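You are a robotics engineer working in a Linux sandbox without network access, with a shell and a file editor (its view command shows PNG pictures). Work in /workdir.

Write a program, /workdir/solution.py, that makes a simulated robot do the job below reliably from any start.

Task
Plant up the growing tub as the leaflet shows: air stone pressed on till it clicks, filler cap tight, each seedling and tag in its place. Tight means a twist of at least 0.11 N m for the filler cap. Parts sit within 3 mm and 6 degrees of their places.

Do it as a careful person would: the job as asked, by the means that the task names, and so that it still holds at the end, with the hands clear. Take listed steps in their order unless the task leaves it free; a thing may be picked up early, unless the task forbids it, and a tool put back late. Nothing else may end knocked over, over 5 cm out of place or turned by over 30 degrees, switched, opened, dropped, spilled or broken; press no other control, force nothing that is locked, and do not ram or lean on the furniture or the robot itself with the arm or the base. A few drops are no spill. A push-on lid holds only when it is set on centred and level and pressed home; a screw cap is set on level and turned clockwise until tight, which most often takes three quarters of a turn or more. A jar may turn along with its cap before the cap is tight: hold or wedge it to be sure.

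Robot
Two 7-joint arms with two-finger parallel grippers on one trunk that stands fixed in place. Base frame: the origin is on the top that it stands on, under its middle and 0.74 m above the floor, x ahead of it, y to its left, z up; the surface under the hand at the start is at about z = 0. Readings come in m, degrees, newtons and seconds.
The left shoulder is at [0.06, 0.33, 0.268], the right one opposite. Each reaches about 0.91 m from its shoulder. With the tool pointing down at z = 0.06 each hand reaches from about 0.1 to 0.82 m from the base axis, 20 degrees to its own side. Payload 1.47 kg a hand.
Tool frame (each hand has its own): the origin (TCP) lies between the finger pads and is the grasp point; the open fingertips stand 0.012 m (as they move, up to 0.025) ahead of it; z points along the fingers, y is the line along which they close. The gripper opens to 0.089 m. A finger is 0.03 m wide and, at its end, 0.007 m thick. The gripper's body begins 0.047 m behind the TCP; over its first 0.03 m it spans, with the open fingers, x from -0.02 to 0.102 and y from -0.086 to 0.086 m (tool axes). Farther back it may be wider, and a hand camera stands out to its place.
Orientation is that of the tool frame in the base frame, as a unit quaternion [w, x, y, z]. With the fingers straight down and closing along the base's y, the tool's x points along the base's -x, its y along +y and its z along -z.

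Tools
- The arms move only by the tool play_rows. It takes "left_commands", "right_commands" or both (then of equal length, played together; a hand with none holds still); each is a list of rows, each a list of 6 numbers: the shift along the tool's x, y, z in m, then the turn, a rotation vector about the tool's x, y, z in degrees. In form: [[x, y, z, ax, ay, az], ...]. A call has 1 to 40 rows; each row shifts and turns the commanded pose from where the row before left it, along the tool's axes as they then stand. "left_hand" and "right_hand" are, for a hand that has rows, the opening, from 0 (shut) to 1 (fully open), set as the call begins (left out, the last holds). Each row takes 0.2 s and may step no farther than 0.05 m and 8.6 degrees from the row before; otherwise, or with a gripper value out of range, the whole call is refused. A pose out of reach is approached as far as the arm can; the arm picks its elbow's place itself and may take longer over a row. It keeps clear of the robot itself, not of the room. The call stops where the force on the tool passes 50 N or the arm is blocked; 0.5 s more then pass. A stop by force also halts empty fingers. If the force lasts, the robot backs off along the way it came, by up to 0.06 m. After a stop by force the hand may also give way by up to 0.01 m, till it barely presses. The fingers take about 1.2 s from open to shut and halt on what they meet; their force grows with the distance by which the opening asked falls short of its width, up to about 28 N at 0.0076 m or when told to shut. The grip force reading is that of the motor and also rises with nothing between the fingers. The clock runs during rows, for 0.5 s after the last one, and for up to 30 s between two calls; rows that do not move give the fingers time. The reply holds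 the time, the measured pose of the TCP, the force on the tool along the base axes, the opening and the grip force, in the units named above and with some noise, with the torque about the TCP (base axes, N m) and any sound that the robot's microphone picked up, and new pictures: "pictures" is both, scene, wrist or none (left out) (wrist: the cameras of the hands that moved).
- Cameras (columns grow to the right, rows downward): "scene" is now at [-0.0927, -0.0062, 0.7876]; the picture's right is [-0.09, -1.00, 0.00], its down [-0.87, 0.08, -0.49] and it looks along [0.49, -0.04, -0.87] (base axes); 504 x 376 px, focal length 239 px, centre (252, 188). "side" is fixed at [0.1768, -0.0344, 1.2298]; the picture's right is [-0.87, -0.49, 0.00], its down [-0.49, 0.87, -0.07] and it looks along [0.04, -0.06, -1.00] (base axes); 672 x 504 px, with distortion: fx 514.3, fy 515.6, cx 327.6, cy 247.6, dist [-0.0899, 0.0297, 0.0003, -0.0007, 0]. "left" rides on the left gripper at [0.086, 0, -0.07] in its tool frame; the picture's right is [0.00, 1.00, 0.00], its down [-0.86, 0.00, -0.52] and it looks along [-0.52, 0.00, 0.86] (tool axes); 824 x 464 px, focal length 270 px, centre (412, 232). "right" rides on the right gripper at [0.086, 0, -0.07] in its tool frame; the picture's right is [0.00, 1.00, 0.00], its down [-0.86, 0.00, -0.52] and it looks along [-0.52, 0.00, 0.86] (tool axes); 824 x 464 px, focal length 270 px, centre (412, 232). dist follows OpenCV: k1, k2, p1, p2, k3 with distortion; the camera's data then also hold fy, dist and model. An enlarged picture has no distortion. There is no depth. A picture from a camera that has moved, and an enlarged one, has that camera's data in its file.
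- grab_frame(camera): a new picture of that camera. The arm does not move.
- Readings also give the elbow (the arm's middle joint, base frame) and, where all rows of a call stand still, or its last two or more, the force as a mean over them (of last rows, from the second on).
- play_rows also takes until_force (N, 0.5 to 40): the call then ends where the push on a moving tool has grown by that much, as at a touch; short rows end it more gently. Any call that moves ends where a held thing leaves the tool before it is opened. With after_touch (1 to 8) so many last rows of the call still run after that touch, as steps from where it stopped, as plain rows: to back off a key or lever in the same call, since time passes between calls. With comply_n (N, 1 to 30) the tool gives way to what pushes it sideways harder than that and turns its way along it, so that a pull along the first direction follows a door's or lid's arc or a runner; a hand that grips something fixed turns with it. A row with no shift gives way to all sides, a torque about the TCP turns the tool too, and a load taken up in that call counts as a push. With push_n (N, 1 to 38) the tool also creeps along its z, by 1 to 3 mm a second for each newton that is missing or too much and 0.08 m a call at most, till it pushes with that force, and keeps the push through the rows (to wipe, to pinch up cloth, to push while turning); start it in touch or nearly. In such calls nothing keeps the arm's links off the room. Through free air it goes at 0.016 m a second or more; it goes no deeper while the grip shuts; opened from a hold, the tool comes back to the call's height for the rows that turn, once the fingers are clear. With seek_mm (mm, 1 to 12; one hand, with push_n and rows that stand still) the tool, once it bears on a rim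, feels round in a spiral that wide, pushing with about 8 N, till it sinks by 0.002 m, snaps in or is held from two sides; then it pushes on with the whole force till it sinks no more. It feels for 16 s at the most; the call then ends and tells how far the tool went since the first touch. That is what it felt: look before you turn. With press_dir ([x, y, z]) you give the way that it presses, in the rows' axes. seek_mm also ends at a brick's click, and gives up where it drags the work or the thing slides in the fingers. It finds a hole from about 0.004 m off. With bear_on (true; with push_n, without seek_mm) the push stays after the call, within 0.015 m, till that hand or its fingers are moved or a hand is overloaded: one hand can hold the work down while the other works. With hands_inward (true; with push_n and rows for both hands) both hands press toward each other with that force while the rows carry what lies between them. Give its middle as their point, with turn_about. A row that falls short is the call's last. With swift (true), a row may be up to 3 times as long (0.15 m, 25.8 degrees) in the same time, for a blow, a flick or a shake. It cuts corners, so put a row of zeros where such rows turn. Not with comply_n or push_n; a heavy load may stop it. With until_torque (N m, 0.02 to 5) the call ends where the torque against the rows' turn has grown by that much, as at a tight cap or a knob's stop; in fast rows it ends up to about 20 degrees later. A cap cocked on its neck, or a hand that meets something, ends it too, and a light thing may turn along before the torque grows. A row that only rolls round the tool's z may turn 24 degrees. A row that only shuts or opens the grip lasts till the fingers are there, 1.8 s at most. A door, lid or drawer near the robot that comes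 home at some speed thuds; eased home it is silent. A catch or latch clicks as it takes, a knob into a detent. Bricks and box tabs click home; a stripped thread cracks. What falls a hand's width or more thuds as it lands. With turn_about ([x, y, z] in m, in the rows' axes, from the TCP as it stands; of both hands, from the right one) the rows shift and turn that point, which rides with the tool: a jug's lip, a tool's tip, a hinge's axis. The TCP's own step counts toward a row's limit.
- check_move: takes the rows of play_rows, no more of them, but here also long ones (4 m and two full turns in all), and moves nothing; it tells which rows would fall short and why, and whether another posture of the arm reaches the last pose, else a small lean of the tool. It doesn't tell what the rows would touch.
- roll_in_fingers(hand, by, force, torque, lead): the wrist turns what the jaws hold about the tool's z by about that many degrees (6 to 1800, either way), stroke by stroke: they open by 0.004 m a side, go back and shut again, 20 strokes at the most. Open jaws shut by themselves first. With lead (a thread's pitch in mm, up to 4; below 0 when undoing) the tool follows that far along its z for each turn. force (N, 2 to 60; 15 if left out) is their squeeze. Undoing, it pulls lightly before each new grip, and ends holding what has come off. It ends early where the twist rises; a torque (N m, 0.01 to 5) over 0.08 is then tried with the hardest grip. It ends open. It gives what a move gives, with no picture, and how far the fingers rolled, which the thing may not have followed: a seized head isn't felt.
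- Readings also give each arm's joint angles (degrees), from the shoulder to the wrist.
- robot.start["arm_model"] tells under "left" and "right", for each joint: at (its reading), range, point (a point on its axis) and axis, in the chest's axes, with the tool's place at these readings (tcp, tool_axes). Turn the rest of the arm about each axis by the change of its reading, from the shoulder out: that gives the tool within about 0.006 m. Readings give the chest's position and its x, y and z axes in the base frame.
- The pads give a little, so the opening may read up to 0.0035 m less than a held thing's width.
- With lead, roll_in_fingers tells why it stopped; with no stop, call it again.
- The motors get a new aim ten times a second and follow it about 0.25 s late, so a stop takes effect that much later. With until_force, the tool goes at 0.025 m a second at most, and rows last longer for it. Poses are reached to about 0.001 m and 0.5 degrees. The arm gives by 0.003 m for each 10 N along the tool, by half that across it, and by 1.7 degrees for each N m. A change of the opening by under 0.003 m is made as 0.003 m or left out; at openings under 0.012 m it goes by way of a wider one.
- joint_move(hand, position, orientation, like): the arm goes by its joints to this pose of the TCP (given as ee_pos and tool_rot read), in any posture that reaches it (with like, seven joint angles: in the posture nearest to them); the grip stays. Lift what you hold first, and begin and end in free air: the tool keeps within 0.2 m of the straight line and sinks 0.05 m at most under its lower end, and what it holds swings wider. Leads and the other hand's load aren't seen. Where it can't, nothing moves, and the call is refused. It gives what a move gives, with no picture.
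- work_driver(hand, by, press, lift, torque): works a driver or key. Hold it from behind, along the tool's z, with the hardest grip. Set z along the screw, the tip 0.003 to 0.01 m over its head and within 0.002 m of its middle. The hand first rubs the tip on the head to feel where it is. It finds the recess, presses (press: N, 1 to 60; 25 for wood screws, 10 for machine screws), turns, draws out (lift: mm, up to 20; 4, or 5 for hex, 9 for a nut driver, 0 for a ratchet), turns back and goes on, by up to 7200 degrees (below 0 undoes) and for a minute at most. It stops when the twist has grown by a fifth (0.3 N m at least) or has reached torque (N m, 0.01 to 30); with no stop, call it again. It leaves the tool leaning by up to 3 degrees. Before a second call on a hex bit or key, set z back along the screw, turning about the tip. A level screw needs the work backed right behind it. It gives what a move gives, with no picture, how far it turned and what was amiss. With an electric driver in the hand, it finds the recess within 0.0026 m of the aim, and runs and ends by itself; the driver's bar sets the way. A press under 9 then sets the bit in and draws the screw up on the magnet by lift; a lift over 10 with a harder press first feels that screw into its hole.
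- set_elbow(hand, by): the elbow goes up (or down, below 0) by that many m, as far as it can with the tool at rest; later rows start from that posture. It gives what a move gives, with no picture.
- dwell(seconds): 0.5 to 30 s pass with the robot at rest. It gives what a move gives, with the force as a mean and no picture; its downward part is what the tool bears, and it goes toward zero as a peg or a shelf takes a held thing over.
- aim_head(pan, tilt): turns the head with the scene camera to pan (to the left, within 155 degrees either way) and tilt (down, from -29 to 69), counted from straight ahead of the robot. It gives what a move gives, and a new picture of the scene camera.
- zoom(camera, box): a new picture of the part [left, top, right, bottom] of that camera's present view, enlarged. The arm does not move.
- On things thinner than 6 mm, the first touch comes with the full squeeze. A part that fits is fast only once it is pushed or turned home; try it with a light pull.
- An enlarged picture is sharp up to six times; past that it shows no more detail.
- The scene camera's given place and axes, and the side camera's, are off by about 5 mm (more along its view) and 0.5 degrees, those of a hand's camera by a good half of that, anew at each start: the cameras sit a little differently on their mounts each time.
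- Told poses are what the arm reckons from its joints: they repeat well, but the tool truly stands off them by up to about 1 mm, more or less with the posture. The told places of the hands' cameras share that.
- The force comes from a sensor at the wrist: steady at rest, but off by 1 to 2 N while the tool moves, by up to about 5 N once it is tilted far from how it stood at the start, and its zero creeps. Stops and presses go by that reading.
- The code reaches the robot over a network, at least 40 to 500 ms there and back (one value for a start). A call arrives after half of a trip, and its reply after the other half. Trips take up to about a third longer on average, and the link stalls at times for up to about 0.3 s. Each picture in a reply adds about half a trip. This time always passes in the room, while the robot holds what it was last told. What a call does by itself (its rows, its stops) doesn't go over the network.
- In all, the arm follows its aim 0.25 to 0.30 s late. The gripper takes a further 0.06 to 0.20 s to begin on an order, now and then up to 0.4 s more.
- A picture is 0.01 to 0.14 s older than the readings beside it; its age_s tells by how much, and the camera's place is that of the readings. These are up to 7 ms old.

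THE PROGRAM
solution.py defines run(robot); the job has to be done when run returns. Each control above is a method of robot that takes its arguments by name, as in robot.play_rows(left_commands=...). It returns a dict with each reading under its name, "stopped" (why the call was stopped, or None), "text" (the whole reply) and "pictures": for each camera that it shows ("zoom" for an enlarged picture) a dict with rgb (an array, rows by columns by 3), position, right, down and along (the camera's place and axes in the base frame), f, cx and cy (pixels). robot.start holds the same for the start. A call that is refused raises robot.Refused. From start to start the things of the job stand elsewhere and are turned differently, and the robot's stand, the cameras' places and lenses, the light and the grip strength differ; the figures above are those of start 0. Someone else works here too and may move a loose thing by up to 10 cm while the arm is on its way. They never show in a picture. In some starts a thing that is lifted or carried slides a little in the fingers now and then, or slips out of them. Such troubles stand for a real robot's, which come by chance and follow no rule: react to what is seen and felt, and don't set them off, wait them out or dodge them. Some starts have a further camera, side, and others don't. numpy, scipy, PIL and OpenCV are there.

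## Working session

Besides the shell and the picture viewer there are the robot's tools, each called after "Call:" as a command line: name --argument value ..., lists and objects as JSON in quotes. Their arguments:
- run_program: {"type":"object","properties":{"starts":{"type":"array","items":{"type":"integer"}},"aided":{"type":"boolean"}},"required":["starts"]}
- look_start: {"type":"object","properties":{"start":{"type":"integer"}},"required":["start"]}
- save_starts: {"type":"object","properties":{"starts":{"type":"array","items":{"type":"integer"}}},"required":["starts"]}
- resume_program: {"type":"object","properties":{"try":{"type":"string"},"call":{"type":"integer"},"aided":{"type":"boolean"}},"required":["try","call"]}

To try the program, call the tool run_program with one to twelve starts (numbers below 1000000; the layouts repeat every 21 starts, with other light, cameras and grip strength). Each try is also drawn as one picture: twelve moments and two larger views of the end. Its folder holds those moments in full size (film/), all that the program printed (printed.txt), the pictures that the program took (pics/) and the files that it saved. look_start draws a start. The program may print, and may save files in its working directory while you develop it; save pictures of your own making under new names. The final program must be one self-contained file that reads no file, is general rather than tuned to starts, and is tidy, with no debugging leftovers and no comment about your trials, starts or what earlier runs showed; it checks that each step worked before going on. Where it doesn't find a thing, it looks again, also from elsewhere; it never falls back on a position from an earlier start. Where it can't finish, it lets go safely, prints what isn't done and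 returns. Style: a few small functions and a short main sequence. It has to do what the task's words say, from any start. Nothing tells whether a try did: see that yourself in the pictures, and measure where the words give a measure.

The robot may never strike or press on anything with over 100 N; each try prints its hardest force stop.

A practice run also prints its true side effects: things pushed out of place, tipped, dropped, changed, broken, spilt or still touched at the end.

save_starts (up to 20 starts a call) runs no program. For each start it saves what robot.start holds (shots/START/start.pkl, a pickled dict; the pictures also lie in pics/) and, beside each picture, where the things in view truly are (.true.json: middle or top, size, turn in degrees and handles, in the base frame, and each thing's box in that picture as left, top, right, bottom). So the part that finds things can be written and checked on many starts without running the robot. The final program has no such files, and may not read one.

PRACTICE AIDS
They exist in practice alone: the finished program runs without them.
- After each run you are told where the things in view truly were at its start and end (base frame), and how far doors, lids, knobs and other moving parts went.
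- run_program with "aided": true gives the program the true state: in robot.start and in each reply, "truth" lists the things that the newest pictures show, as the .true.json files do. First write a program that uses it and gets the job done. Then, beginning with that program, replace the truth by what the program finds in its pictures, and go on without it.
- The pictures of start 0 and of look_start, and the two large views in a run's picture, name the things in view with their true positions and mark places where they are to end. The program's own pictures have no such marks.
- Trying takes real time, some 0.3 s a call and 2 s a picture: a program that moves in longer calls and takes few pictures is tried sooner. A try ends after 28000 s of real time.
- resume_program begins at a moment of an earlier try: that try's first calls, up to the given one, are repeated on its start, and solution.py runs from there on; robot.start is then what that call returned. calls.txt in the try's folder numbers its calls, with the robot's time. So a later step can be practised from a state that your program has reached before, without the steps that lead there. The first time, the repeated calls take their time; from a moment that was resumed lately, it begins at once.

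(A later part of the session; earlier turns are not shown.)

Call:
run_program --starts '[88,89,90,92,98,99,100,101,102,103,104,105]' --aided true

```text
start 88: the program ran to its end; ended at 1186 s after 593 calls; force stops 0; side effects: none; picture: runs/043_start88/film.png
truly, at the start (base frame, m): growing tub middle [0.288, 0.142, 0.043], turned -96.0 degrees; tub lid middle [0.494, 0.447, 0.02], turned -19.0 degrees; net pot middle [0.549, -0.236, 0.018], turned -111.0 degrees; green basil seedling middle [0.332, -0.187, 0.039], turned -87.0 degrees; control tag middle [0.457, -0.273, 0.046], turned -94.0 degrees; net pot middle [0.183, -0.147, 0.018], turned 15.0 degrees; green basil seedling middle [0.618, -0.328, 0.039], turned 73.0 degrees; experiment tag middle [0.464, -0.178, 0.046], turned -94.0 degrees; net pot middle [0.063, -0.223, 0.018], turned -167.0 degrees; purple basil seedling middle [0.135, 0.023, 0.039], turned 82.0 degrees; control tag middle [0.46, -0.225, 0.046], turned -94.0 degrees; net pot middle [0.292, -0.387, 0.018], turned 107.0 degrees; purple basil seedling middle [0.332, -0.279, 0.039], turned -125.0 degrees; experiment tag middle [0.453, -0.321, 0.046], turned -94.0 degrees; air stone middle [0.438, 0.196, 0.015], turned -171.0 degrees; filler cap middle [0.279, 0.524, 0.009], turned -128.0 degrees
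truly, at the end (base frame, m): growing tub middle [0.288, 0.141, 0.043], turned -113.0 degrees; tub lid middle [0.282, 0.144, 0.095], turned -113.0 degrees; net pot middle [0.347, 0.189, 0.081], turned -122.0 degrees; green basil seedling middle [0.217, 0.1, 0.105], turned -78.0 degrees; control tag middle [0.289, 0.273, 0.123], turned -113.0 degrees; net pot middle [0.296, 0.065, 0.081], turned -53.0 degrees; green basil seedling middle [0.268, 0.222, 0.105], turned 81.0 degrees; experiment tag middle [0.273, 0.015, 0.123], turned -113.0 degrees; net pot middle [0.216, 0.099, 0.081], turned 80.0 degrees; purple basil seedling middle [0.296, 0.066, 0.105], turned 167.0 degrees; control tag middle [0.369, 0.24, 0.123], turned -113.0 degrees; net pot middle [0.27, 0.222, 0.081], turned 69.0 degrees; purple basil seedling middle [0.348, 0.188, 0.105], turned -69.0 degrees; experiment tag middle [0.194, 0.049, 0.123], turned -113.0 degrees; air stone middle [0.281, 0.144, 0.033], turned 171.0 degrees; filler cap middle [0.282, 0.144, 0.109], turned 134.0 degrees
calls 594 t None real 1161

start 89: the program ran to its end; ended at 3590 s after 1490 calls; force stops 0; side effects: none; picture: runs/043_start89/film.png
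truly, at the start (base frame, m): growing tub middle [0.272, -0.127, 0.043], turned -1.0 degrees; tub lid middle [0.434, 0.297, 0.02], turned 99.0 degrees; net pot middle [0.189, -0.366, 0.018], turned 170.0 degrees; green basil seedling middle [0.325, -0.588, 0.039], turned 89.0 degrees; control tag middle [0.451, -0.49, 0.046], turned -90.0 degrees; net pot middle [0.291, -0.487, 0.018], turned 71.0 degrees; green basil seedling middle [0.45, -0.618, 0.039], turned 28.0 degrees; experiment tag middle [0.451, -0.394, 0.046], turned -90.0 degrees; net pot middle [0.136, -0.493, 0.018], turned -14.0 degrees; purple basil seedling middle [0.386, -0.587, 0.039], turned -102.0 degrees; control tag middle [0.451, -0.442, 0.046], turned -90.0 degrees; net pot middle [0.252, -0.586, 0.018], turned 152.0 degrees; purple basil seedling middle [0.299, -0.357, 0.039], turned 86.0 degrees; experiment tag middle [0.451, -0.538, 0.046], turned -90.0 degrees; air stone middle [0.315, 0.087, 0.015], turned 0.0 degrees; filler cap middle [0.179, 0.084, 0.009], turned 102.0 degrees
truly, at the end (base frame, m): growing tub middle [0.275, -0.124, 0.043], turned -10.0 degrees; tub lid middle [0.275, -0.131, 0.095], turned -10.0 degrees; net pot middle [0.348, -0.101, 0.081], turned -132.0 degrees; green basil seedling middle [0.332, -0.185, 0.105], turned -86.0 degrees; control tag middle [0.163, -0.068, 0.123], turned 170.0 degrees; net pot middle [0.332, -0.185, 0.081], turned 159.0 degrees; green basil seedling middle [0.202, -0.161, 0.105], turned 105.0 degrees; experiment tag middle [0.403, -0.111, 0.123], turned -10.0 degrees; net pot middle [0.219, -0.077, 0.081], turned 113.0 degrees; purple basil seedling middle [0.218, -0.077, 0.105], turned -51.0 degrees; control tag middle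 [0.46, -0.145, 0.001], turned 150.0 degrees; net pot middle [0.203, -0.162, 0.081], turned 160.0 degrees; purple basil seedling middle [0.347, -0.101, 0.105], turned 120.0 degrees; experiment tag middle [0.387, -0.198, 0.123], turned -10.0 degrees; air stone middle [0.274, -0.132, 0.033], turned -29.0 degrees; filler cap middle [0.275, -0.131, 0.109], turned 96.0 degrees
calls 1491 t None real 3699

start 90: the program ran to its end; ended at 1625 s after 713 calls; force stops 0; side effects: none; picture: runs/043_start90/film.png
truly, at the start (base frame, m): growing tub middle [0.357, 0.061, 0.043], turned 92.0 degrees; tub lid middle [0.396, 0.435, 0.02], turned 170.0 degrees; net pot middle [0.539, -0.252, 0.018], turned -154.0 degrees; green basil seedling middle [0.144, -0.048, 0.039], turned 175.0 degrees; control tag middle [0.455, -0.274, 0.046], turned -90.0 degrees; net pot middle [0.181, -0.164, 0.018], turned 91.0 degrees; green basil seedling middle [0.285, -0.211, 0.039], turned 65.0 degrees; experiment tag middle [0.455, -0.178, 0.046], turned -90.0 degrees; net pot middle [0.338, -0.304, 0.018], turned 46.0 degrees; purple basil seedling middle [0.238, -0.276, 0.039], turned -18.0 degrees; control tag middle [0.455, -0.226, 0.046], turned -90.0 degrees; net pot middle [0.052, -0.198, 0.018], turned -6.0 degrees; purple basil seedling middle [0.237, -0.347, 0.039], turned -67.0 degrees; experiment tag middle [0.455, -0.322, 0.046], turned -90.0 degrees; air stone middle [0.132, 0.407, 0.015], turned -145.0 degrees; filler cap middle [0.156, 0.215, 0.009], turned 18.0 degrees
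truly, at the end (base frame, m): growing tub middle [0.358, 0.063, 0.043], turned 82.0 degrees; tub lid middle [0.367, 0.063, 0.095], turned 82.0 degrees; net pot middle [0.418, 0.123, 0.081], turned -142.0 degrees; green basil seedling middle [0.418, 0.121, 0.105], turned -149.0 degrees; control tag middle [0.393, -0.064, 0.123], turned -97.0 degrees; net pot middle [0.334, 0.133, 0.081], turned 83.0 degrees; green basil seedling middle [0.4, -0.008, 0.105], turned 72.0 degrees; experiment tag middle [0.34, 0.19, 0.123], turned -98.0 degrees; net pot middle [0.316, 0.003, 0.081], turned 61.0 degrees; purple basil seedling middle [0.333, 0.133, 0.105], turned 171.0 degrees; control tag middle [0.308, -0.052, 0.123], turned -98.0 degrees; net pot middle [0.402, -0.009, 0.081], turned -26.0 degrees; purple basil seedling middle [0.315, 0.004, 0.105], turned -15.0 degrees; experiment tag middle [0.427, 0.178, 0.123], turned -98.0 degrees; filler cap middle [0.367, 0.063, 0.109], turned 20.0 degrees; vacuum gauge middle [0.28, 0.685, 0.029], turned -90.0 degrees
calls 714 t None real 1437

start 92: the program ran to its end; ended at 2395 s after 1157 calls; force stops 0; side effects: none; picture: runs/043_start92/film.png
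truly, at the start (base frame, m): growing tub middle [0.228, -0.089, 0.043], turned 69.0 degrees; tub lid middle [0.383, 0.263, 0.02], turned -89.0 degrees; net pot middle [0.421, -0.075, 0.018], turned -92.0 degrees; green basil seedling middle [0.456, -0.334, 0.039], turned -49.0 degrees; control tag middle [0.469, -0.497, 0.046], turned -104.0 degrees; net pot middle [0.306, -0.579, 0.018], turned 159.0 degrees; green basil seedling middle [0.189, -0.319, 0.039], turned -58.0 degrees; experiment tag middle [0.492, -0.404, 0.046], turned -104.0 degrees; net pot middle [0.167, -0.428, 0.018], turned -122.0 degrees; purple basil seedling middle [0.383, -0.584, 0.039], turned 10.0 degrees; control tag middle [0.481, -0.45, 0.046], turned -104.0 degrees; net pot middle [0.278, -0.476, 0.018], turned 152.0 degrees; purple basil seedling middle [0.273, -0.312, 0.039], turned -23.0 degrees; experiment tag middle [0.458, -0.544, 0.046], turned -104.0 degrees; air stone middle [0.156, 0.175, 0.015], turned 108.0 degrees; filler cap middle [0.204, 0.272, 0.009], turned 144.0 degrees
truly, at the end (base frame, m): growing tub middle [0.231, -0.087, 0.043], turned 58.0 degrees; tub lid middle [0.237, -0.092, 0.095], turned -121.0 degrees; net pot middle [0.235, -0.014, 0.081], turned -97.0 degrees; green basil seedling middle [0.456, -0.334, 0.039], turned -49.0 degrees; control tag middle [0.469, -0.497, 0.046], turned -104.0 degrees; net pot middle [0.316, -0.588, 0.018], turned 171.0 degrees; green basil seedling middle [0.189, -0.319, 0.039], turned -58.0 degrees; experiment tag middle [0.492, -0.404, 0.046], turned -104.0 degrees; net pot middle [0.308, -0.059, 0.081], turned -67.0 degrees; purple basil seedling middle [0.383, -0.584, 0.039], turned 10.0 degrees; control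 tag middle [0.481, -0.45, 0.046], turned -104.0 degrees; net pot middle [0.166, -0.125, 0.081], turned -60.0 degrees; purple basil seedling middle [0.273, -0.312, 0.039], turned -23.0 degrees; experiment tag middle [0.458, -0.544, 0.046], turned -104.0 degrees; air stone middle [0.238, -0.092, 0.033], turned 57.0 degrees; filler cap middle [0.237, -0.092, 0.109], turned 143.0 degrees
calls 1158 t None real 2334

start 98: the program ran to its end; ended at 1360 s after 671 calls; force stops 0; side effects: none; picture: runs/043_start98/film.png
truly, at the start (base frame, m): growing tub middle [0.346, -0.177, 0.043], turned -80.0 degrees; tub lid middle [0.333, 0.22, 0.02], turned -10.0 degrees; net pot middle [0.557, -0.568, 0.018], turned 102.0 degrees; green basil seedling middle [0.281, -0.376, 0.039], turned -164.0 degrees; control tag middle [0.465, -0.577, 0.046], turned -90.0 degrees; net pot middle [0.056, -0.579, 0.018], turned 66.0 degrees; green basil seedling middle [0.173, -0.46, 0.039], turned 70.0 degrees; experiment tag middle [0.465, -0.481, 0.046], turned -90.0 degrees; net pot middle [0.308, -0.648, 0.018], turned -28.0 degrees; purple basil seedling middle [0.371, -0.492, 0.039], turned 78.0 degrees; control tag middle [0.465, -0.529, 0.046], turned -90.0 degrees; net pot middle [0.194, -0.684, 0.018], turned 154.0 degrees; purple basil seedling middle [0.185, -0.281, 0.039], turned -90.0 degrees; experiment tag middle [0.466, -0.625, 0.046], turned -90.0 degrees; air stone middle [0.401, 0.036, 0.015], turned -23.0 degrees; filler cap middle [0.149, -0.181, 0.009], turned -59.0 degrees
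truly, at the end (base frame, m): growing tub middle [0.344, -0.182, 0.043], turned -82.0 degrees; tub lid middle [0.337, -0.183, 0.095], turned -82.0 degrees; net pot middle [0.388, -0.243, 0.081], turned 122.0 degrees; green basil seedling middle [0.302, -0.253, 0.105], turned 37.0 degrees; control tag middle [0.28, -0.067, 0.123], turned 98.0 degrees; net pot middle [0.371, -0.111, 0.081], turned -171.0 degrees; green basil seedling middle [0.286, -0.122, 0.105], turned 141.0 degrees; experiment tag middle [0.395, -0.298, 0.123], turned 98.0 degrees; net pot middle [0.303, -0.253, 0.081], turned 44.0 degrees; purple basil seedling middle [0.389, -0.242, 0.105], turned 128.0 degrees; control tag middle [0.363, -0.056, 0.123], turned 98.0 degrees; net pot middle [0.285, -0.122, 0.081], turned -101.0 degrees; purple basil seedling middle [0.37, -0.111, 0.105], turned -157.0 degrees; experiment tag middle [0.311, -0.31, 0.123], turned -82.0 degrees; air stone middle [0.336, -0.183, 0.033], turned -139.0 degrees; filler cap middle [0.337, -0.183, 0.109], turned -87.0 degrees
calls 672 t None real 1280

start 99: the program ran to its end; ended at 3210 s after 1502 calls; force stops 0; side effects: none; picture: runs/043_start99/film.png
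truly, at the start (base frame, m): growing tub middle [0.288, -0.039, 0.043], turned -70.0 degrees; tub lid middle [0.401, 0.395, 0.02], turned 175.0 degrees; net pot middle [0.221, -0.425, 0.018], turned -104.0 degrees; green basil seedling middle [0.034, -0.191, 0.039], turned 109.0 degrees; control tag middle [0.473, -0.362, 0.046], turned -79.0 degrees; net pot middle [0.313, -0.347, 0.018], turned 4.0 degrees; green basil seedling middle [0.245, -0.336, 0.039], turned -37.0 degrees; experiment tag middle [0.455, -0.268, 0.046], turned -79.0 degrees; net pot middle [0.089, -0.488, 0.018], turned -76.0 degrees; purple basil seedling middle [0.582, -0.352, 0.039], turned -136.0 degrees; control tag middle [0.464, -0.315, 0.046], turned -79.0 degrees; net pot middle [0.347, -0.475, 0.018], turned 8.0 degrees; purple basil seedling middle [0.306, -0.264, 0.039], turned -29.0 degrees; experiment tag middle [0.482, -0.409, 0.046], turned -79.0 degrees; air stone middle [0.204, 0.234, 0.015], turned 77.0 degrees; filler cap middle [0.358, 0.229, 0.009], turned -87.0 degrees
truly, at the end (base frame, m): growing tub middle [0.288, -0.039, 0.043], turned -71.0 degrees; tub lid middle [0.281, -0.043, 0.095], turned 109.0 degrees; net pot middle [0.262, -0.119, 0.081], turned -24.0 degrees; green basil seedling middle [0.22, 0.005, 0.105], turned -146.0 degrees; control tag middle [0.476, -0.363, 0.046], turned -76.0 degrees; net pot middle [0.344, -0.09, 0.081], turned 63.0 degrees; green basil seedling middle [0.263, -0.12, 0.105], turned 10.0 degrees; experiment tag middle [0.364, -0.144, 0.123], turned 109.0 degrees; net pot middle [0.22, 0.006, 0.081], turned 76.0 degrees; purple basil seedling middle [0.302, 0.034, 0.105], turned -87.0 degrees; control tag middle [0.452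, -0.269, 0.046], turned -76.0 degrees; net pot middle [0.302, 0.034, 0.081], turned 76.0 degrees; purple basil seedling middle [0.344, -0.091, 0.105], turned -26.0 degrees; experiment tag middle [0.28, -0.172, 0.123], turned 108.0 degrees; air stone middle [0.28, -0.042, 0.033], turned 51.0 degrees; filler cap middle [0.281, -0.043, 0.109], turned -104.0 degrees
calls 1501 t None real 3450

start 100: the program ran to its end; ended at 3195 s after 1500 calls; force stops 0; side effects: none; picture: runs/043_start100/film.png
truly, at the start (base frame, m): growing tub middle [0.206, 0.039, 0.043], turned 89.0 degrees; tub lid middle [0.455, 0.367, 0.02], turned 12.0 degrees; net pot middle [0.169, -0.412, 0.018], turned 131.0 degrees; green basil seedling middle [0.437, 0.062, 0.039], turned -138.0 degrees; control tag middle [0.37, -0.39, 0.046], turned -64.0 degrees; net pot middle [0.192, -0.263, 0.018], turned 8.0 degrees; green basil seedling middle [0.464, -0.261, 0.039], turned 42.0 degrees; experiment tag middle [0.328, -0.304, 0.046], turned -64.0 degrees; net pot middle [0.484, -0.349, 0.018], turned -38.0 degrees; purple basil seedling middle [0.403, -0.099, 0.039], turned 140.0 degrees; control tag middle [0.349, -0.347, 0.046], turned -64.0 degrees; net pot middle [0.292, -0.207, 0.018], turned -49.0 degrees; purple basil seedling middle [0.243, -0.325, 0.039], turned 92.0 degrees; experiment tag middle [0.391, -0.433, 0.046], turned -64.0 degrees; air stone middle [0.417, 0.12, 0.015], turned -75.0 degrees; filler cap middle [0.208, 0.241, 0.009], turned -44.0 degrees
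truly, at the end (base frame, m): growing tub middle [0.207, 0.04, 0.043], turned 84.0 degrees; tub lid middle [0.215, 0.039, 0.095], turned -95.0 degrees; net pot middle [0.291, -0.34, 0.022], turned 106.0 degrees; green basil seedling middle [0.264, 0.1, 0.105], turned -158.0 degrees; control tag middle [0.37, -0.389, 0.046], turned -64.0 degrees; net pot middle [0.264, 0.101, 0.081], turned 76.0 degrees; green basil seedling middle [0.464, -0.261, 0.039], turned 42.0 degrees; experiment tag middle [0.328, -0.303, 0.046], turned -60.0 degrees; net pot middle [0.469, -0.319, 0.022], turned -6.0 degrees; purple basil seedling middle [0.487, -0.146, 0.017], turned -161.0 degrees; control tag middle [0.349, -0.346, 0.046], turned -64.0 degrees; net pot middle [0.179, 0.109, 0.081], turned -8.0 degrees; purple basil seedling middle [0.179, 0.109, 0.105], turned 102.0 degrees; experiment tag middle [0.391, -0.433, 0.046], turned -64.0 degrees; air stone middle [0.215, 0.039, 0.033], turned 132.0 degrees; filler cap middle [0.215, 0.039, 0.109], turned -28.0 degrees
calls 1501 t 3195.1 real 3261

start 101: the program ran to its end; ended at 2767 s after 1203 calls; force stops 0; side effects: none; picture: runs/043_start101/film.png
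truly, at the start (base frame, m): growing tub middle [0.238, 0.083, 0.043], turned 82.0 degrees; tub lid middle [0.476, 0.506, 0.02], turned 169.0 degrees; net pot middle [0.29, -0.347, 0.018], turned -112.0 degrees; green basil seedling middle [0.452, -0.391, 0.039], turned -53.0 degrees; control tag middle [0.461, -0.213, 0.046], turned -95.0 degrees; net pot middle [0.256, -0.154, 0.018], turned -170.0 degrees; green basil seedling middle [0.61, -0.137, 0.039], turned -121.0 degrees; experiment tag middle [0.469, -0.117, 0.046], turned -95.0 degrees; net pot middle [0.644, -0.231, 0.018], turned -167.0 degrees; purple basil seedling middle [0.251, -0.233, 0.039], turned -117.0 degrees; control tag middle [0.465, -0.165, 0.046], turned -95.0 degrees; net pot middle [0.115, -0.198, 0.018], turned 72.0 degrees; purple basil seedling middle [0.166, -0.292, 0.039], turned -66.0 degrees; experiment tag middle [0.457, -0.26, 0.046], turned -95.0 degrees; air stone middle [0.419, 0.064, 0.015], turned 102.0 degrees; filler cap middle [0.294, 0.283, 0.009], turned 113.0 degrees
truly, at the end (base frame, m): growing tub middle [0.239, 0.087, 0.043], turned 74.0 degrees; tub lid middle [0.246, 0.084, 0.095], turned 74.0 degrees; net pot middle [0.187, 0.032, 0.081], turned -93.0 degrees; green basil seedling middle [0.272, 0.01, 0.105], turned 103.0 degrees; control tag middle [0.253, -0.044, 0.123], turned -106.0 degrees; net pot middle [0.223, 0.159, 0.081], turned -151.0 degrees; green basil seedling middle [0.306, 0.136, 0.105], turned -98.0 degrees; experiment tag middle [0.236, 0.213, 0.123], turned 74.0 degrees; net pot middle [0.27, 0.009, 0.081], turned -160.0 degrees; purple basil seedling middle [0.223, 0.159, 0.105], turned -1.0 degrees; control tag middle [0.172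, -0.022, 0.123], turned -106.0 degrees; net pot middle [0.307, 0.135, 0.081], turned 108.0 degrees; purple basil seedling middle [0.188, 0.031, 0.105], turned -108.0 degrees; experiment tag middle [0.32, 0.19, 0.123], turned -106.0 degrees; air stone middle [0.247, 0.085, 0.033], turned 91.0 degrees; filler cap middle [0.246, 0.084, 0.109], turned -1.0 degrees
calls 1203 t None real 2743

start 102: the program ran to its end; ended at 3275 s after 1500 calls; force stops 0; side effects: none; picture: runs/043_start102/film.png
truly, at the start (base frame, m): growing tub middle [0.317, 0.083, 0.043], turned -90.0 degrees; tub lid middle [0.347, 0.461, 0.02], turned 4.0 degrees; net pot middle [0.549, -0.204, 0.018], turned 38.0 degrees; green basil seedling middle [0.137, -0.033, 0.039], turned 158.0 degrees; control tag middle [0.446, -0.308, 0.046], turned -86.0 degrees; net pot middle [0.337, -0.142, 0.018], turned -176.0 degrees; green basil seedling middle [0.245, -0.401, 0.039], turned -72.0 degrees; experiment tag middle [0.438, -0.213, 0.046], turned -86.0 degrees; net pot middle [0.087, -0.156, 0.018], turned -49.0 degrees; purple basil seedling middle [0.469, -0.069, 0.039], turned 46.0 degrees; control tag middle [0.442, -0.26, 0.046], turned -86.0 degrees; net pot middle [0.176, -0.182, 0.018], turned 26.0 degrees; purple basil seedling middle [0.633, -0.167, 0.039], turned -21.0 degrees; experiment tag middle [0.449, -0.356, 0.046], turned -86.0 degrees; air stone middle [0.465, 0.25, 0.015], turned 77.0 degrees; filler cap middle [0.186, 0.302, 0.009], turned -75.0 degrees
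truly, at the end (base frame, m): growing tub middle [0.317, 0.083, 0.043], turned -94.0 degrees; tub lid middle [0.309, 0.084, 0.095], turned -94.0 degrees; net pot middle [0.357, 0.147, 0.081], turned 36.0 degrees; green basil seedling middle [-0.005, -0.162, 0.017], turned 33.0 degrees; control tag middle [0.446, -0.308, 0.046], turned -86.0 degrees; net pot middle [0.348, 0.014, 0.081], turned -144.0 degrees; green basil seedling middle [0.245, -0.401, 0.039], turned -72.0 degrees; experiment tag middle [0.438, -0.213, 0.046], turned -86.0 degrees; net pot middle [0.272, 0.152, 0.081], turned -144.0 degrees; purple basil seedling middle [0.347, 0.014, 0.105], turned 163.0 degrees; control tag middle [0.442, -0.26, 0.046], turned -86.0 degrees; net pot middle [0.262, 0.022, 0.081], turned 39.0 degrees; purple basil seedling middle [0.696, -0.163, 0.017], turned -70.0 degrees; experiment tag middle [0.449, -0.356, 0.046], turned -86.0 degrees; air stone middle [0.309, 0.084, 0.033], turned 98.0 degrees; filler cap middle [0.309, 0.084, 0.109], turned 12.0 degrees
calls 1501 t 3275.0 real 3448

start 103: the program ran to its end; ended at 3431 s after 1507 calls; force stops 0; side effects: none; picture: runs/043_start103/film.png
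truly, at the start (base frame, m): growing tub middle [0.308, -0.31, 0.043], turned -90.0 degrees; tub lid middle [0.503, 0.06, 0.02], turned -12.0 degrees; net pot middle [0.455, -0.267, 0.018], turned 128.0 degrees; green basil seedling middle [0.602, -0.604, 0.039], turned -17.0 degrees; control tag middle [0.348, -0.64, 0.046], turned -115.0 degrees; net pot middle [0.132, -0.449, 0.018], turned 175.0 degrees; green basil seedling middle [0.305, -0.769, 0.039], turned 114.0 degrees; experiment tag middle [0.388, -0.553, 0.046], turned -115.0 degrees; net pot middle [0.1, -0.536, 0.018], turned 169.0 degrees; purple basil seedling middle [0.093, -0.652, 0.039], turned -108.0 degrees; control tag middle [0.368, -0.596, 0.046], turned -115.0 degrees; net pot middle [0.229, -0.64, 0.018], turned 22.0 degrees; purple basil seedling middle [0.575, -0.785, 0.039], turned 48.0 degrees; experiment tag middle [0.327, -0.683, 0.046], turned -115.0 degrees; air stone middle [0.152, -0.205, 0.015], turned 72.0 degrees; filler cap middle [0.188, 0.071, 0.009], turned 166.0 degrees
truly, at the end (base frame, m): growing tub middle [0.309, -0.31, 0.043], turned -96.0 degrees; tub lid middle [0.301, -0.308, 0.095], turned -96.0 degrees; net pot middle [0.338, -0.378, 0.081], turned 159.0 degrees; green basil seedling middle [0.265, -0.238, 0.105], turned -41.0 degrees; control tag middle [0.347, -0.639, 0.046], turned -115.0 degrees; net pot middle [0.265, -0.238, 0.081], turned 108.0 degrees; green basil seedling middle [0.252, -0.37, 0.105], turned 167.0 degrees; experiment tag middle [0.332, -0.434, 0.123], turned -95.0 degrees; net pot middle [0.253, -0.37, 0.081], turned 138.0 degrees; purple basil seedling middle [0.338, -0.377, 0.105], turned -22.0 degrees; control tag middle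 [0.377, -0.548, 0.053], turned 66.0 degrees; net pot middle [0.351, -0.247, 0.081], turned 92.0 degrees; purple basil seedling middle [0.35, -0.247, 0.105], turned 104.0 degrees; experiment tag middle [0.247, -0.425, 0.123], turned -95.0 degrees; filler cap middle [0.301, -0.308, 0.109], turned 99.0 degrees; tag holder middle [0.357, -0.618, 0.013], turned -115.0 degrees
calls 1501 t 3430.5 real 3183

start 104: the program ran to its end; ended at 1109 s after 446 calls; force stops 0; side effects: none; picture: runs/043_start104/film.png
truly, at the start (base frame, m): growing tub middle [0.294, 0.115, 0.043], turned 3.0 degrees; tub lid middle [0.451, 0.509, 0.02], turned 74.0 degrees; net pot middle [0.38, -0.276, 0.018], turned -1.0 degrees; green basil seedling middle [0.224, -0.144, 0.039], turned 160.0 degrees; control tag middle [0.468, -0.262, 0.046], turned -86.0 degrees; net pot middle [0.308, -0.364, 0.018], turned -145.0 degrees; green basil seedling middle [0.125, -0.241, 0.039], turned -131.0 degrees; experiment tag middle [0.462, -0.166, 0.046], turned -86.0 degrees; net pot middle [0.07, -0.088, 0.018], turned 164.0 degrees; purple basil seedling middle [0.267, -0.265, 0.039], turned 100.0 degrees; control tag middle [0.465, -0.214, 0.046], turned -86.0 degrees; net pot middle [0.635, -0.225, 0.018], turned -19.0 degrees; purple basil seedling middle [0.268, -0.059, 0.039], turned -138.0 degrees; experiment tag middle [0.472, -0.31, 0.046], turned -86.0 degrees; air stone middle [0.406, 0.304, 0.015], turned 43.0 degrees; filler cap middle [0.186, 0.43, 0.009], turned -23.0 degrees
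truly, at the end (base frame, m): growing tub middle [0.294, 0.115, 0.043], turned 3.0 degrees; tub lid middle [0.452, 0.509, 0.02], turned 74.0 degrees; net pot middle [0.38, -0.276, 0.018], turned -1.0 degrees; green basil seedling middle [0.224, -0.144, 0.039], turned 160.0 degrees; control tag middle [0.468, -0.262, 0.046], turned -86.0 degrees; net pot middle [0.308, -0.364, 0.018], turned -145.0 degrees; green basil seedling middle [0.125, -0.241, 0.039], turned -131.0 degrees; experiment tag middle [0.462, -0.166, 0.046], turned -86.0 degrees; net pot middle [0.07, -0.088, 0.018], turned 164.0 degrees; purple basil seedling middle [0.267, -0.265, 0.039], turned 100.0 degrees; control tag middle [0.465, -0.214, 0.046], turned -86.0 degrees; net pot middle [0.635, -0.225, 0.018], turned -19.0 degrees; purple basil seedling middle [0.268, -0.059, 0.039], turned -138.0 degrees; experiment tag middle [0.472, -0.31, 0.046], turned -86.0 degrees; air stone middle [0.294, 0.107, 0.033], turned -27.0 degrees; filler cap middle [0.186, 0.43, 0.009], turned -23.0 degrees
calls 447 t None real 1412

start 105: the program ran to its end; ended at 3220 s after 1500 calls; force stops 0; side effects: none; picture: runs/043_start105/film.png
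truly, at the start (base frame, m): growing tub middle [0.328, -0.049, 0.043], turned -99.0 degrees; tub lid middle [0.361, 0.358, 0.02], turned -96.0 degrees; net pot middle [0.138, -0.503, 0.018], turned -137.0 degrees; green basil seedling middle [0.132, -0.205, 0.039], turned -134.0 degrees; control tag middle [0.458, -0.385, 0.046], turned -88.0 degrees; net pot middle [0.322, -0.328, 0.018], turned -133.0 degrees; green basil seedling middle [0.314, -0.457, 0.039], turned 106.0 degrees; experiment tag middle [0.454, -0.289, 0.046], turned -88.0 degrees; net pot middle [0.406, -0.521, 0.018], turned -78.0 degrees; purple basil seedling middle [0.527, -0.29, 0.039], turned 132.0 degrees; control tag middle [0.456, -0.337, 0.046], turned -88.0 degrees; net pot middle [0.584, -0.404, 0.018], turned 109.0 degrees; purple basil seedling middle [0.217, -0.289, 0.039], turned -162.0 degrees; experiment tag middle [0.46, -0.433, 0.046], turned -88.0 degrees; air stone middle [0.124, 0.02, 0.015], turned 170.0 degrees; filler cap middle [0.213, 0.353, 0.009], turned -175.0 degrees
truly, at the end (base frame, m): growing tub middle [0.329, -0.047, 0.043], turned -102.0 degrees; tub lid middle [0.322, -0.045, 0.095], turned -102.0 degrees; net pot middle [0.266, -0.1, 0.081], turned -106.0 degrees; green basil seedling middle [0.265, -0.1, 0.105], turned 179.0 degrees; control tag middle [0.457, -0.385, 0.046], turned -88.0 degrees; net pot middle [0.35, -0.118, 0.081], turned -120.0 degrees; green basil seedling middle [0.294, 0.029, 0.105], turned -162.0 degrees; experiment tag middle [0.445, -0.234, 0.001], turned -92.0 degrees; net pot middle [0.294, 0.029, 0.081], turned -43.0 degrees; purple basil seedling middle [0.378, 0.01, 0.105], turned -177.0 degrees; control tag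 middle [0.455, -0.337, 0.046], turned -88.0 degrees; net pot middle [0.378, 0.011, 0.081], turned 136.0 degrees; purple basil seedling middle [0.35, -0.119, 0.105], turned 117.0 degrees; experiment tag middle [0.338, -0.173, 0.123], turned 78.0 degrees; air stone middle [0.321, -0.046, 0.033], turned 95.0 degrees; filler cap middle [0.322, -0.045, 0.109], turned -114.0 degrees
calls 1501 t 3220.2 real 3340
```

```bash
cd /workdir && ls src tmp | head -100 && wc -l src/*.py && for s in 92 104; do echo == $s; grep -E "SETBACK|CARRY|SHOVE|DROP|GAVE|identify|REFUSED" runs/043_start$s/notes.txt | cut -c1-220 | head -70; cat runs/043_start$s/printed.txt | tail -8 | cut -c1-250; done
```

```text
src:
a_head.py
b_kinds.py
c_arm.py
d_view.py
e_room.py
f_plan.py
g_find.py
h_steps.py

tmp:
a.txt
ac1.py
ac2.py
acc.pkl
an3.py
an4.py
an5.py
b.txt
b1.py
b2.py
b3.py
b4.py
brief.py
c1.py
cases021.pkl
ck.py
cs.py
dbg.py
drops.py
e1.py
e2.py
e3.py
e4.py
e5.py
e6.py
ed.py
ev.py
ev2.py
ev3.py
ev3_0.txt
ev3_1.txt
ev4.py
f0.out
f1.out
f1.py
f2.pkl
f2.py
f3.py
f4.py
f4a.txt
f4b.txt
f5.py
f6.py
f7.py
fake.py
fall.py
falls.pkl
feat0.pkl
feat1.pkl
fin.py
fin2.py
final.py
fit0.py
g1.py
g2.py
g3.py
ids.pkl
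kin0.py
lay.py
layouts.pkl
lg.py
lib0.py
logs.py
m.png
m2.png
m3.png
mk.py
mkid.py
mont.py
o1.py
overview.py
p1.py
p1.txt
p10.py
p2.py
p2.txt
p3.py
p4.py
p5.py
p6.py
p7.py
p8.py
p9.py
par_l.pkl
pl1.py
pl2.out
pl2.py
pl3.py
pl_a.txt
  135 src/a_head.py
  142 src/b_kinds.py
  176 src/c_arm.py
  152 src/d_view.py
  152 src/e_room.py
  197 src/f_plan.py
  297 src/g_find.py
  252 src/h_steps.py
 1503 total
== 92
[68] CARRY air stone left 0.0 -> 0.0 lean 12.0 12.0 7.37 26.0
[94] CARRY lid left 0.0 -> 0.0 lean 0.0 0.0 14.19 26.0
[140] CARRY filler cap left 0.0 -> 0.0 lean 24.0 24.0 8.11 26.0
[163] CARRY filler cap left 0.0 -> 0.0 lean 0.0 0.0 11.11 26.0
[185] CARRY net pot left 0.0 -> 0.0 lean 0.0 0.0 14.24 26.0
[208] CARRY net pot right 0.0 -> 0.0 lean 24.0 24.0 10.82 26.0
[232] CARRY net pot left 0.0 -> 0.0 lean 0.0 0.0 14.17 26.0
[256] CARRY net pot right 0.0 -> 0.0 lean 0.0 0.0 13.44 26.0
[280] CARRY net pot right 0.0 -> 0.0 lean 0.0 0.0 13.74 26.0
SETBACK the lid is not where it was
[351] identify net pot d=[ 0.5  0.1 -0.6] -4.3/0.0 ERR=[0.6 0.1 0. ] tilt 0 0.98 6 
[351] CARRY net pot right 0.0 -> 0.0 lean 0.0 0.0 13.75 26.0
SETBACK the lid is not where it was
[423] identify net pot d=[ 0.   0.5 -0.4] -0.8/0.0 ERR=[0.6 0.3 0. ] tilt 0 0.96 6 
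[423] CARRY net pot right 0.0 -> 0.0 lean 0.0 0.0 13.75 26.0
SETBACK the lid is not where it was
[495] identify net pot d=[-0.1  0.4 -0.2] 1.7/0.0 ERR=[0.6 0.5 0. ] tilt 0 0.99 6 
[495] CARRY net pot right 0.0 -> 0.0 lean 0.0 0.0 13.75 26.0
SETBACK the lid is not where it was
[567] identify net pot d=[ 0.2  0.1 -0.6] 0.1/0.0 ERR=[0.5 0.1 0. ] tilt 0 0.94 6 
[590] identify net pot d=[-70.7 413.1  62.4] 58.8/0.0 ERR=[ 73.7 -44.9   0. ] tilt 0 0.68 6 lid
[613] identify net pot d=[ 0.2  1.2 -0.6] 0.5/0.0 ERR=[0.6 1.2 0. ] tilt 0 0.99 6 
[613] CARRY net pot right 0.0 -> 0.0 lean 0.0 0.0 13.74 26.0
SETBACK the lid is not where it was
[685] identify net pot d=[0.2 0.3 6.1] -0.8/0.0 ERR=[0.  0.3 0. ] tilt 0 0.95 6 
[708] identify net pot d=[0.5 1.4 6.1] 1.1/0.0 ERR=[0.3 1.4 0. ] tilt 0 0.99 6 
[708] CARRY net pot right 0.0 -> 0.0 lean 0.0 0.0 13.75 26.0
SETBACK the lid is not where it was
[780] identify net pot d=[-0.5  0.2 -0.4] -1.0/0.0 ERR=[0.3 0.6 0. ] tilt 0 0.95 6 
[803] identify net pot d=[-159.1  326.7   16.7] -138.9/74.0 ERR=[ -25.1 -144.4  -58.9] tilt 0 0.63 6 
[826] identify net pot d=[-0.6 -0.2 -0.4] -2.8/0.0 ERR=[0.2 0.3 0. ] tilt 0 0.98 6 
[850] identify net pot d=[-0.4  1.4 -0.4] -3.2/0.0 ERR=[0.4 1.9 0. ] tilt 0 0.99 6 
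[874] identify net pot d=[-0.2  1.  -0.4] -5.3/0.0 ERR=[0.6 1.5 0. ] tilt 0 0.92 6 
[897] identify net pot d=[-221.1  302.8   12.3] 169.0/72.7 ERR=[ -84.3 -142.7  -62.9] tilt 0 0.61 6 
[918] identify net pot d=[-73.1 414.6  62.6] 57.9/0.0 ERR=[ 73.7 -44.9   0. ] tilt 0 0.63 6 lid
[918] CARRY net pot right 0.0 -> 0.0 lean 0.0 0.0 13.74 26.0
SETBACK the lid is not where it was
[990] identify net pot d=[-0.2  0.1 -0.5] 3.4/0.0 ERR=[-0.1  0.4  0. ] tilt 0 0.96 6 
[1013] identify net pot d=[-74.3 415.9  62.5] 61.0/0.0 ERR=[ 73.7 -44.8  -0. ] tilt 0 0.65 6 lid
[1035] identify net pot d=[-125.1  266.9    3.9] -23.0/13.6 ERR=[  19.  -195.3  -59.1] tilt 0 0.36 6 
[1057] identify net pot d=[-0.1  1.3 -0.5] 1.2/0.0 ERR=[-0.   1.6  0. ] tilt 0 0.99 6 
[1080] identify net pot d=[-0.5 -0.1 -0.5] 2.4/0.0 ERR=[-0.5  0.1  0. ] tilt 0 0.97 6 
[1104] identify net pot d=[ 0.   1.3 -0.5] 0.7/0.0 ERR=[0.1 1.6 0. ] tilt 0 0.98 6 
[1126] identify net pot d=[-127.9  270.    44.7] 160.3/156.1 ERR=[  23.5 -197.2  -52.2] tilt 0 0.56 6 
[1126] CARRY net pot right 0.0 -> 0.0 lean 0.0 0.0 13.74 26.0
SETBACK the lid is not where it was
calls 1158 t None real 2334
== 104
[66] CARRY air stone left 0.0 -> 0.0 lean 0.0 0.0 14.05 26.0
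[92] CARRY lid left 0.0 -> 0.0 lean 0.0 0.0 14.35 26.0
SETBACK the lid does not go into its place
[205] identify lid d=[-1.5 -0.9  1.4] -8.8/0.2 ERR=[-1.3 -1.5 -0.3] tilt 0 yaw -0.2 0.93 4 
[205] SHOVE lid left [-0.0212  0.0212  0.    ] -1000
[227] identify lid d=[-70.   94.7   0.3] -137.3/0.0 ERR=[-92.6 114.1   0. ] tilt 0 yaw 42.5 0.47 4 
SETBACK the lid is not where it was pushed
[259] identify lid d=[ 21.4 -21.1   0.1] 0.0/0.1 ERR=[-1.2 -1.7 -0.2] tilt 0 yaw -0.2 0.9 4 
[259] SHOVE lid left [-0.0159  0.0122  0.    ] -1000
SETBACK something is in the way of the left hand
[298] identify lid d=[-0.2  0.3  0. ] -0.1/0.3 ERR=[-1.4 -1.3 -0.2] tilt 0 yaw -0.3 0.94 4 
[298] SHOVE lid left [-0.0183  0.0238  0.    ] -1000
[320] identify lid d=[-73.2  92.    0.2] 42.9/0.0 ERR=[-92.8 113.9  -0. ] tilt 0 yaw 42.6 0.48 4 
SETBACK the lid is not where it was pushed
[352] identify lid d=[ 18.3 -23.6  -0.1] 0.1/0.1 ERR=[-1.3 -1.6 -0.3] tilt 0 yaw -0.2 0.91 4 
[373] identify lid d=[-71.1  94.5   0.2] -139.3/0.0 ERR=[-90.7 116.4   0. ] tilt 0 yaw 40.5 0.34 6 
[380] identify lid d=[-137.8 -424.3   75.2] -70.7/0.0 ERR=[-157.3 -402.4   75. ] tilt 0 yaw -70.9 0.33 3 tub
[401] identify lid d=[-72.6  91.7   0.2] 43.2/0.0 ERR=[-92.2 113.5   0. ] tilt 0 yaw 42.9 0.35 6 
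[414] identify lid d=[-71.1  94.1  -2.5] 40.4/1.7 ERR=[-90.8 116.6  -2.7] tilt 0 yaw 40.1 0.44 4 
[432] identify lid d=[-72.5  92.4   0.2] 42.3/0.0 ERR=[-92.1 114.2   0. ] tilt 0 yaw 42.1 0.44 5 
[445] identify lid d=[ 18.1 -23.1  -0.3] 0.1/0.2 ERR=[-1.5 -1.2 -0.5] tilt 0 yaw -0.2 0.94 4 
GAVE UP the lid could not be put in its place
calls 447 t None real 1412
```

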